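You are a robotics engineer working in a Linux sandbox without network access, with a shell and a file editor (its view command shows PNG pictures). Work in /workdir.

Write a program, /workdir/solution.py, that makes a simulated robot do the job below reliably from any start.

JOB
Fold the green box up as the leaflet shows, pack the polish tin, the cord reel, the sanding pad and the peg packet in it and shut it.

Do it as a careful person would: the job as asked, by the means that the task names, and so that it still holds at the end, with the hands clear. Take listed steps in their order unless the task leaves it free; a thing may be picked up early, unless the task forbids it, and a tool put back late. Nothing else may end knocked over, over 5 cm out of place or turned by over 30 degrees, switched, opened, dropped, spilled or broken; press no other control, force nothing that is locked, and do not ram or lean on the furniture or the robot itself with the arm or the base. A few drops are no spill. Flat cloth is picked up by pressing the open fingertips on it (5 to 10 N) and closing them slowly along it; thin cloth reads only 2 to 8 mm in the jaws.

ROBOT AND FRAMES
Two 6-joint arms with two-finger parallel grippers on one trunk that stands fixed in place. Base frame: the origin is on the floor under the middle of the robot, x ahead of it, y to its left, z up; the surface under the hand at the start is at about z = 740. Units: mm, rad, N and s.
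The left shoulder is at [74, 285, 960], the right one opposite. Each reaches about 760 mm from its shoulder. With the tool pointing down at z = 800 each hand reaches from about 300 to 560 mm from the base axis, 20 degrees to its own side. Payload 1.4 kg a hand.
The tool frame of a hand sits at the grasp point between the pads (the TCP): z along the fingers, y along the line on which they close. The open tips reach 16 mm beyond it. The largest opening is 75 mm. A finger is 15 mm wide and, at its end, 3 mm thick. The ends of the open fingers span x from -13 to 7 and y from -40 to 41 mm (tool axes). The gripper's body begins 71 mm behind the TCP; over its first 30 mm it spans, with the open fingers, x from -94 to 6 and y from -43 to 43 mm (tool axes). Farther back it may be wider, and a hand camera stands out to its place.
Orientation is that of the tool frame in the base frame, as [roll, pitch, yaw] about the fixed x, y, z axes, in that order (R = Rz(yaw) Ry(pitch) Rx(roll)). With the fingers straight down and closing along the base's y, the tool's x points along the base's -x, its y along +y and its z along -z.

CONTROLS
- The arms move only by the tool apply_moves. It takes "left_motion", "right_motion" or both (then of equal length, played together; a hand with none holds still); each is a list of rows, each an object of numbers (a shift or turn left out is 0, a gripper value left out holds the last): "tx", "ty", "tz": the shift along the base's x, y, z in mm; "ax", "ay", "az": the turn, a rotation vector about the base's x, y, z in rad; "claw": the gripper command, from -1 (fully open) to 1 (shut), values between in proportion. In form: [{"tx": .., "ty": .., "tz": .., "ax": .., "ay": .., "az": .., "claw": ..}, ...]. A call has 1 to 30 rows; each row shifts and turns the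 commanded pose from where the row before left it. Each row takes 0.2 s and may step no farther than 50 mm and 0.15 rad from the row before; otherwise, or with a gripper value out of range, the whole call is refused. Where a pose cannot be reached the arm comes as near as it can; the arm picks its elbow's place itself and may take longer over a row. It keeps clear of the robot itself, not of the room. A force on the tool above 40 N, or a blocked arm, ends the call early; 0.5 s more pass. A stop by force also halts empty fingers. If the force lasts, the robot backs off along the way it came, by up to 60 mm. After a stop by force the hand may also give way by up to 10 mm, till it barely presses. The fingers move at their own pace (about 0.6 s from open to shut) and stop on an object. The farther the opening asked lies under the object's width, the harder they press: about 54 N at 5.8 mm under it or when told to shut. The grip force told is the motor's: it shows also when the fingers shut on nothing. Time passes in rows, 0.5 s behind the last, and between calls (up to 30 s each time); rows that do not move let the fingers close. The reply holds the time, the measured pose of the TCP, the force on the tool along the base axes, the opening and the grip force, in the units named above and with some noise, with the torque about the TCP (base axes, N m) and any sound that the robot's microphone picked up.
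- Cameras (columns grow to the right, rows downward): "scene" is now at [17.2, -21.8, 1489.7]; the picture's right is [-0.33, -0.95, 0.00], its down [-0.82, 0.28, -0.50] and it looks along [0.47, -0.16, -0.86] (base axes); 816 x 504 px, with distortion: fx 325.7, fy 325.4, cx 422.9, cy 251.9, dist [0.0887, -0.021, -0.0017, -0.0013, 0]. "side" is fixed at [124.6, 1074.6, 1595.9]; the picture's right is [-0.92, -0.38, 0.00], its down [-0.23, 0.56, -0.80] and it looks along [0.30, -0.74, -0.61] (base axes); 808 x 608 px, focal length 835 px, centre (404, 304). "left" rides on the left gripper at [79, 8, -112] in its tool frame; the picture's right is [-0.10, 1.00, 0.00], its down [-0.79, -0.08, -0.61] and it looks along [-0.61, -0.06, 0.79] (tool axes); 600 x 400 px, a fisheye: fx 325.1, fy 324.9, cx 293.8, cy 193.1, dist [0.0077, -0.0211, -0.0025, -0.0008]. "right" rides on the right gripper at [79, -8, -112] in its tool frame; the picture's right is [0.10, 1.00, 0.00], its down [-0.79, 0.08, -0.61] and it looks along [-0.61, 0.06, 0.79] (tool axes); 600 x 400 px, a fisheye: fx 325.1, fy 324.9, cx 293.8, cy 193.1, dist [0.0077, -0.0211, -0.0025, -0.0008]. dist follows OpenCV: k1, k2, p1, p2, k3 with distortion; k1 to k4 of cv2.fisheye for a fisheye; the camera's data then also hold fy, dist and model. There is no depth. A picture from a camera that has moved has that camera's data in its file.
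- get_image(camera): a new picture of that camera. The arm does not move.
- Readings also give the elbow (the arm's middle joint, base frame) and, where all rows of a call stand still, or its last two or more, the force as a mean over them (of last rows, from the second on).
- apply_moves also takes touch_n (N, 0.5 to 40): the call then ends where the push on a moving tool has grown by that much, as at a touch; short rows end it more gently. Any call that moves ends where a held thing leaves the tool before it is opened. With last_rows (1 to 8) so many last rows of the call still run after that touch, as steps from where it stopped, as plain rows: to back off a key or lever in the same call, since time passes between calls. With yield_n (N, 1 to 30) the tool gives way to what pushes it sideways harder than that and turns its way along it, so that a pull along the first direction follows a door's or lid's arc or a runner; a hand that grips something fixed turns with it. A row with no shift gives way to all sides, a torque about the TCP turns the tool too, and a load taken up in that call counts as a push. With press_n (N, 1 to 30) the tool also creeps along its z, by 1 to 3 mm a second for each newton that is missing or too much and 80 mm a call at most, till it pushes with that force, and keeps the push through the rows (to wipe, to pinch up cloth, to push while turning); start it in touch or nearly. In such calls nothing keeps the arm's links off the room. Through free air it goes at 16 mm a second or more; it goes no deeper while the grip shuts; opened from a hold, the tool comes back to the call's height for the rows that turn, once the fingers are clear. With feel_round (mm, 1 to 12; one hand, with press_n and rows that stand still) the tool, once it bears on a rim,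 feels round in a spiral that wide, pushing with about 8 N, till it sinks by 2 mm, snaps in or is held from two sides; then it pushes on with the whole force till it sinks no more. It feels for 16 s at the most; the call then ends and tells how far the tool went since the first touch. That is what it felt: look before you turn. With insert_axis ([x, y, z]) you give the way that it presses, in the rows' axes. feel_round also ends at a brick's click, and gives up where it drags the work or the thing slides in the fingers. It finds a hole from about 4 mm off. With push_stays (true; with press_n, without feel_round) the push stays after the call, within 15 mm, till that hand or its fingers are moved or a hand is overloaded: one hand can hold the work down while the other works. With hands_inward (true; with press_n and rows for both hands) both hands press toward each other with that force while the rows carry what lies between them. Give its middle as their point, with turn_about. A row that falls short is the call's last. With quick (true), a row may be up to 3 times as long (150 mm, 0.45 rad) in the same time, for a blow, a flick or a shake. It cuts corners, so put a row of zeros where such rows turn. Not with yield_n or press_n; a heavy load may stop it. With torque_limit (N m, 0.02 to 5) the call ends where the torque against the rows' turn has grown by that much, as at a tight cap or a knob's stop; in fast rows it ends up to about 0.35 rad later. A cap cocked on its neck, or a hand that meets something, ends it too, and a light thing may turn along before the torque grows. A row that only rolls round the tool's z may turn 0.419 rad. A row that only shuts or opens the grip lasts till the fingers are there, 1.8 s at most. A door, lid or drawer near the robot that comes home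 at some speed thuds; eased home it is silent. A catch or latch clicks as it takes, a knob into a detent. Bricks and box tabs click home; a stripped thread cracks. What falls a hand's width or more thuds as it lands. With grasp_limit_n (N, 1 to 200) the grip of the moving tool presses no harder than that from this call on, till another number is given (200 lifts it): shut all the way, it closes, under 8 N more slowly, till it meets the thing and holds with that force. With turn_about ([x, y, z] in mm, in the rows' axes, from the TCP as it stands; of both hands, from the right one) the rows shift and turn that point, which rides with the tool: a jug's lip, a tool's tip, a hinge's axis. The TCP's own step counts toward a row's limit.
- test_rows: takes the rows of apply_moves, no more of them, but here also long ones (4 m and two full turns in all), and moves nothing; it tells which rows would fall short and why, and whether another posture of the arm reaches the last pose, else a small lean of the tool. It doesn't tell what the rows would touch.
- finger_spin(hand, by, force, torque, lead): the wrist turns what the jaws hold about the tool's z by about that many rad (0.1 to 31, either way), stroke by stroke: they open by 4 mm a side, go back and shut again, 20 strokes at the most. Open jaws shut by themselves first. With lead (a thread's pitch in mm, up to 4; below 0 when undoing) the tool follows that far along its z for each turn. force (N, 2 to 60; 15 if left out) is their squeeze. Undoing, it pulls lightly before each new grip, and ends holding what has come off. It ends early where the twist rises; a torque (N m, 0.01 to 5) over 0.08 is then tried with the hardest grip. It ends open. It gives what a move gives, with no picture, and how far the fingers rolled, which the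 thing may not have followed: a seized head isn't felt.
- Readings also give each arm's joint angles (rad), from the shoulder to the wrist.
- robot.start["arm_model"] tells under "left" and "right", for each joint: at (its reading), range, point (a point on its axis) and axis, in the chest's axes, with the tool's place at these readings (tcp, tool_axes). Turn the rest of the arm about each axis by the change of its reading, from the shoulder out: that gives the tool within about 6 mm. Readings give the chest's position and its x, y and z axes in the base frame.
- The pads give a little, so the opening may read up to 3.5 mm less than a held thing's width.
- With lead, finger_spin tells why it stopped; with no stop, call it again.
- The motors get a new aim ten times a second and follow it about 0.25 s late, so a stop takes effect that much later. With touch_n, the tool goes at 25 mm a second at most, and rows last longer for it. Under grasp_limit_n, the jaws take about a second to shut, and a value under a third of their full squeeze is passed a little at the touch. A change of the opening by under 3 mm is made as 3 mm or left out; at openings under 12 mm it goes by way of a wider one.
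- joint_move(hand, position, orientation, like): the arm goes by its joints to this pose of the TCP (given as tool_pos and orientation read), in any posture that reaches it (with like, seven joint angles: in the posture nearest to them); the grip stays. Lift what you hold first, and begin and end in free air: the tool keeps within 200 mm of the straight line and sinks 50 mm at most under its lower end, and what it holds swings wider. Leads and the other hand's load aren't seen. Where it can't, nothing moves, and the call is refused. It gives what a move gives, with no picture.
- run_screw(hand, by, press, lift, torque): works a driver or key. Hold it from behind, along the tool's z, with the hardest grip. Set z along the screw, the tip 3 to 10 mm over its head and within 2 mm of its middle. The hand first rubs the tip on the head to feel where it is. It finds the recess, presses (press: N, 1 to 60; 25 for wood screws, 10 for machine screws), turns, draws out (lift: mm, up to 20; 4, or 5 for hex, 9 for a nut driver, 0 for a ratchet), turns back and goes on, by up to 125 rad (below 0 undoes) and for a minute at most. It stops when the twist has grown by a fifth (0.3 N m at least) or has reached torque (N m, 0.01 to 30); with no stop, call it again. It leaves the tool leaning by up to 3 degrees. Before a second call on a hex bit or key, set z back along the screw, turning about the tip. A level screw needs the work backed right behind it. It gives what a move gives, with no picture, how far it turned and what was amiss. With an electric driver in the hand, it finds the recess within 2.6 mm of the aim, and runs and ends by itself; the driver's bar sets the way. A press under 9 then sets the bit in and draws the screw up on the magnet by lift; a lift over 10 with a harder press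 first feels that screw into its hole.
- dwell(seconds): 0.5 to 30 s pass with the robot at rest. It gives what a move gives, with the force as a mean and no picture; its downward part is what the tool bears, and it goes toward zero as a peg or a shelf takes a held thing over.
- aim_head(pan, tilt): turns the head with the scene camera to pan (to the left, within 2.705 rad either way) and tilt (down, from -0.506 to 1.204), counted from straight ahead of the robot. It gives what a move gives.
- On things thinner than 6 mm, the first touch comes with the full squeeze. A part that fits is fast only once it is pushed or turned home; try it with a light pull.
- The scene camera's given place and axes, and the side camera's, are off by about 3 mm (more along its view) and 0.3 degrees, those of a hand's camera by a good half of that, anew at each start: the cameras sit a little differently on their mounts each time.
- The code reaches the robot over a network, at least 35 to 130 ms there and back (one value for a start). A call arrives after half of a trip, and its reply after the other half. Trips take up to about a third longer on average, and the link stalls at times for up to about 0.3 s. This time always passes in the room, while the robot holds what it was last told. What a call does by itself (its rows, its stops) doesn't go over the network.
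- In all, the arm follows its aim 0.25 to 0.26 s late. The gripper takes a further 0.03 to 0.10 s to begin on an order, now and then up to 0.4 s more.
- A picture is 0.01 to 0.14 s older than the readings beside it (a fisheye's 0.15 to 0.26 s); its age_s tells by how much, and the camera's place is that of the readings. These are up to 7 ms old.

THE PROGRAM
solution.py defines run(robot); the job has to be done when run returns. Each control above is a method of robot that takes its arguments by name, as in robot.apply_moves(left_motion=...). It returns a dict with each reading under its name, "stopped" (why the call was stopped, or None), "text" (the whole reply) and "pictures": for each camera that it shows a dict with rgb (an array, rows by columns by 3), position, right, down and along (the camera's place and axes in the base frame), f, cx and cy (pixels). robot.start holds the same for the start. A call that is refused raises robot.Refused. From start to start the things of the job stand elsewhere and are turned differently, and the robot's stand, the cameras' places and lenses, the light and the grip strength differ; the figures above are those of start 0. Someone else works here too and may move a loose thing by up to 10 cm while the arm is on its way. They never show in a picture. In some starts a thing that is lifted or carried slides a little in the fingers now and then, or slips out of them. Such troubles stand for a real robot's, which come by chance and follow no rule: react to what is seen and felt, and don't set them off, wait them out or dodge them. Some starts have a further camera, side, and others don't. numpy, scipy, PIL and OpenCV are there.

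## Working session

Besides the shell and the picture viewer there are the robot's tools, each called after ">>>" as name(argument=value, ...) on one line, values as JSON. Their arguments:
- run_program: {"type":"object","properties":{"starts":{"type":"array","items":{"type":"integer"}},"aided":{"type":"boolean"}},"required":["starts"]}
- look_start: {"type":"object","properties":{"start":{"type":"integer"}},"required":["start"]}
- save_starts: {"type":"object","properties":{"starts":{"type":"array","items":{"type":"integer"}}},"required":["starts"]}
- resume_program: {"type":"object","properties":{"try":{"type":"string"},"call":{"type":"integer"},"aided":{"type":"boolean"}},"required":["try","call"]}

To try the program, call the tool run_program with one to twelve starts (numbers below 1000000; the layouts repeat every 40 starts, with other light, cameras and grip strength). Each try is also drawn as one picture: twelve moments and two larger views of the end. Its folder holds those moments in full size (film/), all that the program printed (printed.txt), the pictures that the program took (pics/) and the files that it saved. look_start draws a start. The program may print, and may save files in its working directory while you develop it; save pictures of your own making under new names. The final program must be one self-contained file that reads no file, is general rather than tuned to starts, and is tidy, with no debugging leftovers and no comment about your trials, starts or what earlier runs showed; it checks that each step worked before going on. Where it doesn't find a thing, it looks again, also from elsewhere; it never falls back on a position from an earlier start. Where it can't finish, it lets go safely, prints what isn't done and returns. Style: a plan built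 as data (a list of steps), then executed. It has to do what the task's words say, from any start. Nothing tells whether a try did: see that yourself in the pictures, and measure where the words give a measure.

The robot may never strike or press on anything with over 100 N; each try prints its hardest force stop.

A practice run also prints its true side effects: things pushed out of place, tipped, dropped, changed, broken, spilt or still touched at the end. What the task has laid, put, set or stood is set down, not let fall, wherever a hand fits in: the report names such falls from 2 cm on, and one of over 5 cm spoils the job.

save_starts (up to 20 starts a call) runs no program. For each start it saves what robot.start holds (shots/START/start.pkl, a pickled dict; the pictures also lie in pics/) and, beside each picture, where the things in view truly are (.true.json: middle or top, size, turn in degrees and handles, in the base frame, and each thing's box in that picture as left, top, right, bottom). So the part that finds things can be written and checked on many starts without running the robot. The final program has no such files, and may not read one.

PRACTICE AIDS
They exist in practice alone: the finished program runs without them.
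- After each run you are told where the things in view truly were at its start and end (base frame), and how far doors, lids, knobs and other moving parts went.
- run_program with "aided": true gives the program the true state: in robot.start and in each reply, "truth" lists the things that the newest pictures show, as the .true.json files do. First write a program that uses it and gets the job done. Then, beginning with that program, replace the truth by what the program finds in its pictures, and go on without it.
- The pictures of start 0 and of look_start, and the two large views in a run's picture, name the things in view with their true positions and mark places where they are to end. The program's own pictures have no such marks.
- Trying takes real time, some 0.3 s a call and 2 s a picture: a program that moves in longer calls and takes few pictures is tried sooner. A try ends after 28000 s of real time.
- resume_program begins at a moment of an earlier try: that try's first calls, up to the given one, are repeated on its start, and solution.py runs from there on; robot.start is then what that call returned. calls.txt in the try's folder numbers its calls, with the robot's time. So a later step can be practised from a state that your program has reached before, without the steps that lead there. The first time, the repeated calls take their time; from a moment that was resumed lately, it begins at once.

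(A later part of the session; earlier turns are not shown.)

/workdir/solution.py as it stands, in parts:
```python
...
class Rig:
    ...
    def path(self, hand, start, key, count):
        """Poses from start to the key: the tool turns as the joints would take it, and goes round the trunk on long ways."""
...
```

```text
truly, at the end (base frame, mm): green box middle [398.0, 12.0, 741.0], turned 1.0 degrees; polish tin middle [359.0, 44.0, 753.0], turned 79.0 degrees; green box inside top [398.0, 14.0, 743.0], turned 1.0 degrees; cord reel middle [437.0, -24.0, 754.0], turned 163.0 degrees; sanding pad middle [430.0, 48.0, 753.0], turned -178.0 degrees; peg packet middle [367.0, -27.0, 753.0], turned 0.0 degrees; green box left back ear middle [337.0, 95.0, 765.0], turned to 89.4 degrees (shut 90.0, open 0.0); green box back wall middle [396.0, 100.0, 766.0], turned to 87.4 degrees (shut 90.0, open 0.0); green box left front ear middle [342.0, -72.0, 765.0], turned to 89.6 degrees (shut 90.0, open 0.0); green box wall top middle [399.0, -71.0, 789.0], turned to 93.1 degrees (shut 90.0, open 0.0); green work shorts middle [552.0, -664.0, 768.0], its own corners (two of the hem, then the upper outer ends) [[609.0, -610.0, 741.0], [590.0, -759.0, 741.0], [544.0, -699.0, 764.0], [487.0, -526.0, 742.0]], the middle of its top edge [555.0, -585.0, 766.0], 22% lying open; green box front wall middle [399.0, -75.0, 766.0], turned to 89.4 degrees (shut 90.0, open 0.0); green box right back ear middle [456.0, 96.0, 765.0], turned to 89.4 degrees (shut 90.0, open 0.0); green box inner wall middle [399.0, -67.0, 765.0], turned to 86.0 degrees (shut 90.0, open 0.0); green box lid flap middle [399.0, -63.0, 769.0], turned to 86.7 degrees (shut 90.0, open 0.0); green box right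 front ear middle [456.0, -70.0, 765.0], turned to 89.6 degrees (shut 90.0, open 0.0)
truly, parts that move: green box left back ear turns from 90 (shut) to 0 (open) degrees: 0 at the start, -71.1 to 157.4 on the way, 89.4 at the end; green box left side turns from 90 (shut) to 0 (open) degrees: 0 at the start, 0 to 158.8 on the way, 90.4 at the end; green box left lid wing turns from 90 (shut) to 0 (open) degrees: 0 at the start, 0 to 170.9 on the way, 97.4 at the end; green box back wall turns from 90 (shut) to 0 (open) degrees: -0 at the start, -0.4 to 90.5 on the way, 87.4 at the end; green box lid turns from 90 (shut) to 0 (open) degrees: -0 at the start, -1.6 to 92.9 on the way, 92.9 at the end; green box left front ear turns from 90 (shut) to 0 (open) degrees: -0 at the start, -71.1 to 149.8 on the way, 89.6 at the end; green box lid flap turns from 90 (shut) to 0 (open) degrees: 0 at the start, 0 to 115 on the way, 86.7 at the end; green box front wall turns from 90 (shut) to 0 (open) degrees: -0 at the start, -0.2 to 90.5 on the way, 89.4 at the end
0 s: find the blank
8 s: calibrate roughly
59 s: clear the way
152 s: raise one side
210 s: tow the blank to its place
231 s: calibrate
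299 s: raise the other side
409 s: set the far side upright
470 s: set the near side upright
536 s: fold the far back ear in
603 s: fold the near back ear in
668 s: fold the far front ear in
733 s: fold the near front ear in
799 s: raise the front wall
923 s: roll the inner wall over and lock it
1022 s: raise the near wing
1139 s: raise the far wing
1253 s: raise the tuck
1308 s: set the far wing upright
1347 s: set the near wing upright
1385 s: pack the cord reel
1416 s: pack the sanding pad
1443 s: pack the peg packet
1470 s: pack the polish tin
1494 s: shut the lid
1588 s: take the hands away
The box is folded, packed and shut.

start 220: the program ran to its end; ended at 1433 s after 751 calls; force stops 0; side effects: none; picture: runs/107_start220/film.png
truly, at the start (base frame, mm): green box middle [374.0, 291.0, 741.0], turned 47.0 degrees; polish tin middle [316.0, -255.0, 750.0], turned -79.0 degrees; green box inside top [373.0, 292.0, 743.0], turned 47.0 degrees; cord reel middle [410.0, -4.0, 751.0], turned 134.0 degrees; sanding pad middle [308.0, -111.0, 750.0], turned 19.0 degrees; peg packet middle [578.0, -79.0, 750.0], turned -175.0 degrees; green box left side middle [298.0, 211.0, 741.0], turned to 0.0 degrees (shut 90.0, open 0.0); green box left front ear middle [380.0, 134.0, 741.0], turned to -0.0 degrees (shut 90.0, open 0.0); green box left back ear middle [218.0, 287.0, 741.0], turned to 0.0 degrees (shut 90.0, open 0.0); green box front wall middle [455.0, 215.0, 741.0], turned to -0.0 degrees (shut 90.0, open 0.0); green box wall top middle [475.0, 196.0, 741.0], turned to -0.0 degrees (shut 90.0, open 0.0); green box inner wall middle [494.0, 178.0, 741.0], turned to 0.0 degrees (shut 90.0, open 0.0); green box back wall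 middle [294.0, 367.0, 741.0], turned to -0.0 degrees (shut 90.0, open 0.0); green box left lid wing middle [146.0, 369.0, 741.0], turned to 0.0 degrees (shut 90.0, open 0.0); green box right side middle [450.0, 372.0, 741.0], turned to -0.0 degrees (shut 90.0, open 0.0); green box right front ear middle [532.0, 294.0, 741.0], turned to -0.0 degrees (shut 90.0, open 0.0)
truly, at the end (base frame, mm): green box middle [370.0, 1.0, 741.0], turned 2.0 degrees; polish tin middle [329.0, 27.0, 753.0], turned -77.0 degrees; green box inside top [370.0, 3.0, 743.0], turned 2.0 degrees; cord reel middle [409.0, -38.0, 754.0], turned 137.0 degrees; sanding pad middle [397.0, 35.0, 753.0], turned 1.0 degrees; peg packet middle [341.0, -43.0, 753.0], turned -179.0 degrees; green work shorts middle [452.0, -614.0, 768.0], its own corners (two of the hem, then the upper outer ends) [[509.0, -560.0, 741.0], [490.0, -709.0, 741.0], [444.0, -649.0, 764.0], [387.0, -476.0, 742.0]], the middle of its top edge [455.0, -535.0, 766.0], 22% lying open; green box left back ear middle [308.0, 83.0, 766.0], turned to 89.4 degrees (shut 90.0, open 0.0); green box back wall middle [367.0, 89.0, 766.0], turned to 87.5 degrees (shut 90.0, open 0.0); green box left front ear middle [316.0, -84.0, 766.0], turned to 89.6 degrees (shut 90.0, open 0.0); green box wall top middle [373.0, -82.0, 789.0], turned to 92.1 degrees (shut 90.0, open 0.0); green box front wall middle [373.0, -86.0, 766.0], turned to 89.4 degrees (shut 90.0, open 0.0); green box inner wall middle [373.0, -79.0, 766.0], turned to 87.0 degrees (shut 90.0, open 0.0); green box right back ear middle [427.0, 87.0, 766.0], turned to 89.4 degrees (shut 90.0, open 0.0); green box lid flap middle [373.0, -74.0, 763.0], turned to 84.9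 degrees (shut 90.0, open 0.0); green box right front ear middle [430.0, -80.0, 766.0], turned to 89.6 degrees (shut 90.0, open 0.0)
truly, parts that move: green box left side turns from 90 (shut) to 0 (open) degrees: 0 at the start, 0 to 159.5 on the way, 89.7 at the end; green box left front ear turns from 90 (shut) to 0 (open) degrees: -0 at the start, -73.9 to 145.4 on the way, 89.6 at the end; green box left back ear turns from 90 (shut) to 0 (open) degrees: 0 at the start, -73.8 to 159.6 on the way, 89.4 at the end; green box front wall turns from 90 (shut) to 0 (open) degrees: -0 at the start, -0.2 to 90.5 on the way, 89.4 at the end; green box wall top turns from 90 (shut) to 0 (open) degrees: -0 at the start, -0 to 104.2 on the way, 92.1 at the end; green box inner wall turns from 90 (shut) to 0 (open) degrees: 0 at the start, -1 to 112.6 on the way, 87 at the end; green box back wall turns from 90 (shut) to 0 (open) degrees: -0 at the start, -0.3 to 90.6 on the way, 87.5 at the end; green box left lid wing turns from 90 (shut) to 0 (open) degrees: 0 at the start, 0 to 172 on the way, 98.6 at the end
0 s: find the blank
9 s: calibrate roughly
64 s: clear the way
157 s: raise one side
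256 s: tow the blank to its place
278 s: calibrate
354 s: raise the other side
420 s: set the far side upright
462 s: set the near side upright
502 s: fold the far back ear in
545 s: fold the near back ear in
587 s: fold the far front ear in
629 s: fold the near front ear in
672 s: raise the front wall
787 s: roll the inner wall over and lock it
885 s: raise the near wing
968 s: raise the far wing
1084 s: raise the tuck
1142 s: set the far wing upright
1184 s: set the near wing upright
1221 s: pack the cord reel
1250 s: pack the sanding pad
1276 s: pack the peg packet
1303 s: pack the polish tin
1326 s: shut the lid
1418 s: take the hands away
The box is folded, packed and shut.

start 221: the program ran to its end; ended at 1688 s after 931 calls; force stops 8, the hardest at 40 N; side effects: none; picture: runs/107_start221/film.png
truly, at the start (base frame, mm): green box middle [374.0, 194.0, 741.0], turned 6.0 degrees; polish tin middle [371.0, -110.0, 750.0], turned 78.0 degrees; green box inside top [374.0, 196.0, 743.0], turned 6.0 degrees; cord reel middle [430.0, -260.0, 751.0], turned -53.0 degrees; sanding pad middle [504.0, -109.0, 750.0], turned -105.0 degrees; peg packet middle [566.0, -244.0, 750.0], turned -134.0 degrees; green box left front ear middle [276.0, 70.0, 741.0], turned to -0.0 degrees (shut 90.0, open 0.0); green box front wall middle [386.0, 84.0, 741.0], turned to -0.0 degrees (shut 90.0, open 0.0); green box left side middle [264.0, 182.0, 741.0], turned to 0.0 degrees (shut 90.0, open 0.0); green box wall top middle [389.0, 57.0, 741.0], turned to -0.0 degrees (shut 90.0, open 0.0); green box inner wall middle [392.0, 30.0, 741.0], turned to 0.0 degrees (shut 90.0, open 0.0); green box right front ear middle [496.0, 94.0, 741.0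], turned to -0.0 degrees (shut 90.0, open 0.0); green box left back ear middle [253.0, 292.0, 741.0], turned to 0.0 degrees (shut 90.0, open 0.0); green box right side middle [484.0, 206.0, 741.0], turned to 0.0 degrees (shut 90.0, open 0.0); green box back wall middle [362.0, 304.0, 741.0], turned to -0.0 degrees (shut 90.0, open 0.0); green box right back ear middle [472.0, 315.0, 741.0], turned to 0.0 degrees (shut 90.0, open 0.0)
truly, at the end (base frame, mm): green box middle [375.0, 11.0, 741.0], turned 0.0 degrees; polish tin middle [335.0, 45.0, 753.0], turned 79.0 degrees; green box inside top [375.0, 13.0, 743.0], turned 0.0 degrees; sanding pad middle [407.0, 50.0, 753.0], turned -179.0 degrees; peg packet middle [345.0, -28.0, 753.0], turned 180.0 degrees; green work shorts middle [452.0, -614.0, 768.0], its own corners (two of the hem, then the upper outer ends) [[509.0, -560.0, 741.0], [490.0, -709.0, 741.0], [444.0, -649.0, 764.0], [387.0, -476.0, 742.0]], the middle of its top edge [455.0, -535.0, 766.0], 22% lying open; green box left back ear middle [316.0, 95.0, 766.0], turned to 89.4 degrees (shut 90.0, open 0.0); green box back wall middle [375.0, 99.0, 766.0], turned to 87.4 degrees (shut 90.0, open 0.0); green box left front ear middle [317.0, -72.0, 766.0], turned to 89.6 degrees (shut 90.0, open 0.0); green box wall top middle [375.0, -72.0, 789.0], turned to 93.0 degrees (shut 90.0, open 0.0); green box front wall middle [375.0, -76.0, 766.0], turned to 89.4 degrees (shut 90.0, open 0.0); green box inner wall middle [375.0, -68.0, 765.0], turned to 86.1 degrees (shut 90.0, open 0.0); green box right back ear middle [435.0, 95.0, 766.0], turned to 89.4 degrees (shut 90.0, open 0.0); green box lid flap middle [375.0, -64.0, 770.0], turned to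 87.1 degrees (shut 90.0, open 0.0); green box right front ear middle [432.0, -72.0, 766.0], turned to 89.6 degrees (shut 90.0, open 0.0); green box left lid wing middle [296.0, 16.0, 771.0], turned to 100.0 degrees (shut 90.0, open 0.0)
truly, parts that move: green box left front ear turns from 90 (shut) to 0 (open) degrees: -0 at the start, -65.3 to 146 on the way, 89.6 at the end; green box front wall turns from 90 (shut) to 0 (open) degrees: -0 at the start, -0.2 to 90.5 on the way, 89.4 at the end; green box left side turns from 90 (shut) to 0 (open) degrees: 0 at the start, 0 to 157.5 on the way, 89.6 at the end; green box wall top turns from 90 (shut) to 0 (open) degrees: -0 at the start, -0.1 to 101.4 on the way, 93 at the end; green box inner wall turns from 90 (shut) to 0 (open) degrees: 0 at the start, -0.7 to 110.2 on the way, 86.1 at the end; green box right front ear turns from 90 (shut) to 0 (open) degrees: -0 at the start, -77.2 to 151.4 on the way, 89.6 at the end; green box left back ear turns from 90 (shut) to 0 (open) degrees: 0 at the start, -65.3 to 158 on the way, 89.4 at the end; green box right side turns from 90 (shut) to 0 (open) degrees: 0 at the start, 0 to 160.5 on the way, 89.9 at the end
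0 s: find the blank
8 s: calibrate roughly
65 s: clear the way
124 s:   the sanding pad is not in the fingers
134 s: raise one side
223 s: tow the blank to its place
244 s: calibrate
317 s: raise the other side
385 s: set the far side upright
446 s: set the near side upright
489 s: fold the far back ear in
532 s: fold the near back ear in
576 s: fold the far front ear in
618 s: fold the near front ear in
685 s: raise the front wall
775 s: roll the inner wall over and lock it
867 s: raise the near wing
984 s:   the flap has not come up
1157 s: raise the far wing
1319 s: raise the tuck
1393 s: set the far wing upright
1437 s: set the near wing upright
1473 s: pack the cord reel
1502 s: pack the sanding pad
1529 s: pack the peg packet
1554 s: pack the polish tin
1580 s: shut the lid
1673 s: take the hands away
The box is folded, packed and shut.
```

```bash
cd /workdir && cat > tmp/mont.py <<'E'
import glob,os,cv2,json,numpy as np
num=lambda f:int(os.path.basename(f).split('_')[0])
tiles=[]
def crop(f):
    d=json.load(open(f[:-4]+'.json')); im=cv2.imread(f); p=np.array([385,20,760.])-d['position']
    z=p@d['along']; u,v=d['f']*(p@d['right'])/z+d['cx'],d['f']*(p@d['down'])/z+d['cy']
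    return cv2.resize(cv2.getRectSubPix(im,(140,120),(u,v)),(252,216),interpolation=cv2.INTER_CUBIC)
for s in (245,275,211,212,213,214,216,217,218,219,220,221):
    r=f'runs/107_start{s}'; fs=sorted(glob.glob(r+'/pics/*_scene.png'),key=num)
    t=int([l for l in open(r+'/printed.txt') if 'shut the lid' in l][0].split()[0])
    calls=[l.split() for l in open(r+'/calls.txt') if l[0].isdigit()]
    after=sum(c[3]=='get_image' and float(c[1])>t+1 for c in calls)
    allp=sorted(glob.glob(r+'/pics/*.png'),key=num); before=[f for f in allp[:len(allp)-after] if 'scene' in f][-1]
    a=np.hstack([crop(before),crop(fs[-1])]); cv2.putText(a,str(s),(4,18),0,0.6,(0,0,255),2); tiles.append(a)
cv2.imwrite('tmp/mont.png',np.vstack([np.hstack(tiles[i:i+3]) for i in range(0,12,3)]))
E
python3 tmp/mont.py; cmp solution.py tmp/solution_107.py && echo same; grep -n -i -E "open\(|pickle|truth|start [0-9]|debug|TODO|trial" solution.py | head
```

```text
same
480:    def score(trial):
483:            index, point, way, stripe, width = visible_edges(view, trial, family(name))
486:            strength = edge_strength(view, view.pixels(trial.place(index, point)), way, stripe, width, shifts)
501:        trial = box.but({'yaw': yaw})
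502:        score, x, y = top.peak(top.match(signs, list(map(top.cast, trial.outlines())), vec(box['x'], box['y']), 380, 24))
504:            best = score, trial.but({'x': x, 'y': y})
```

View /workdir/tmp/mont.png

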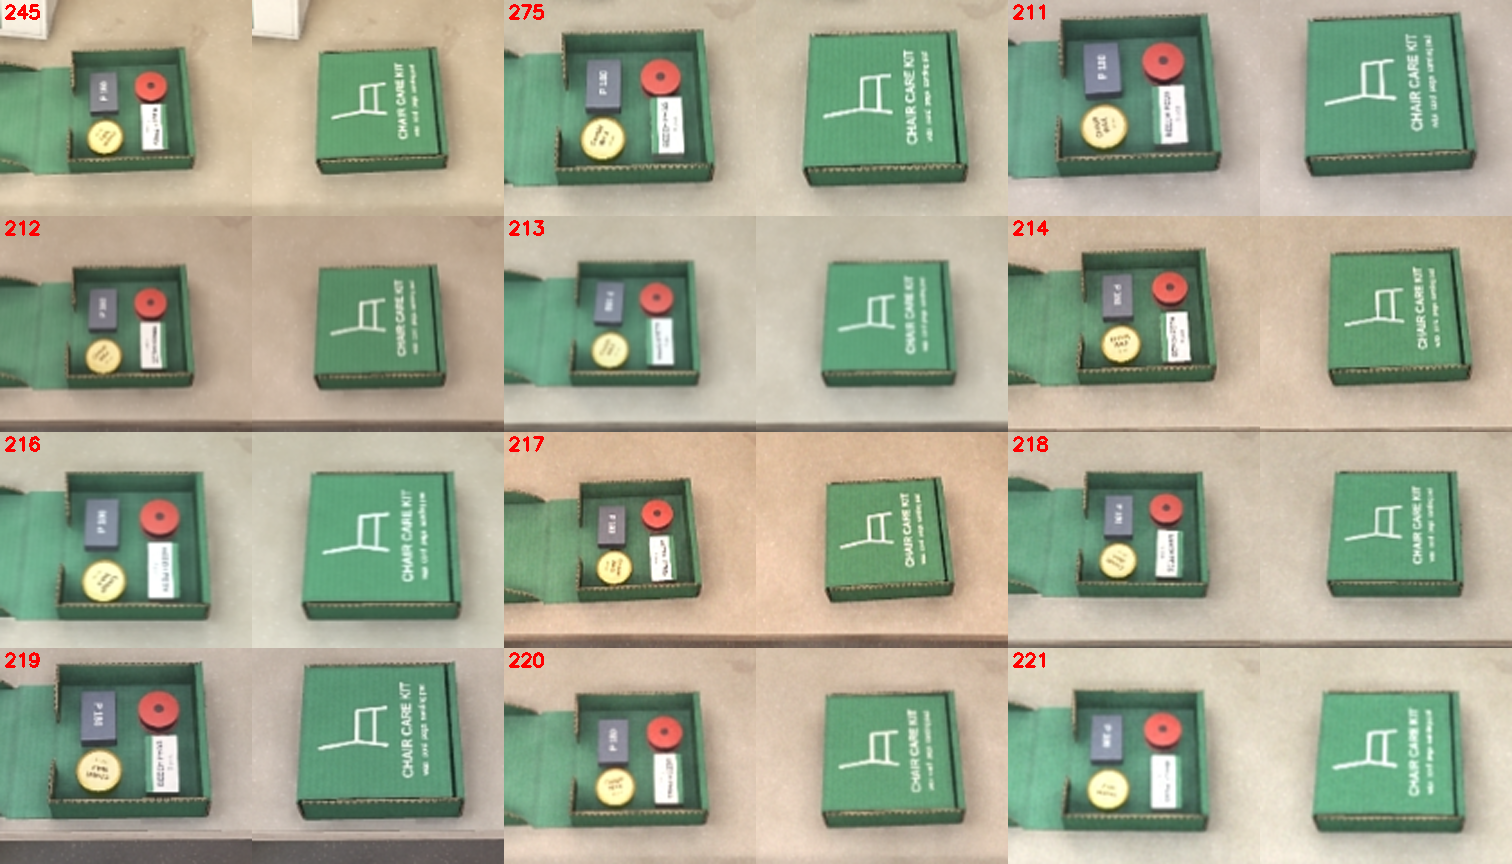

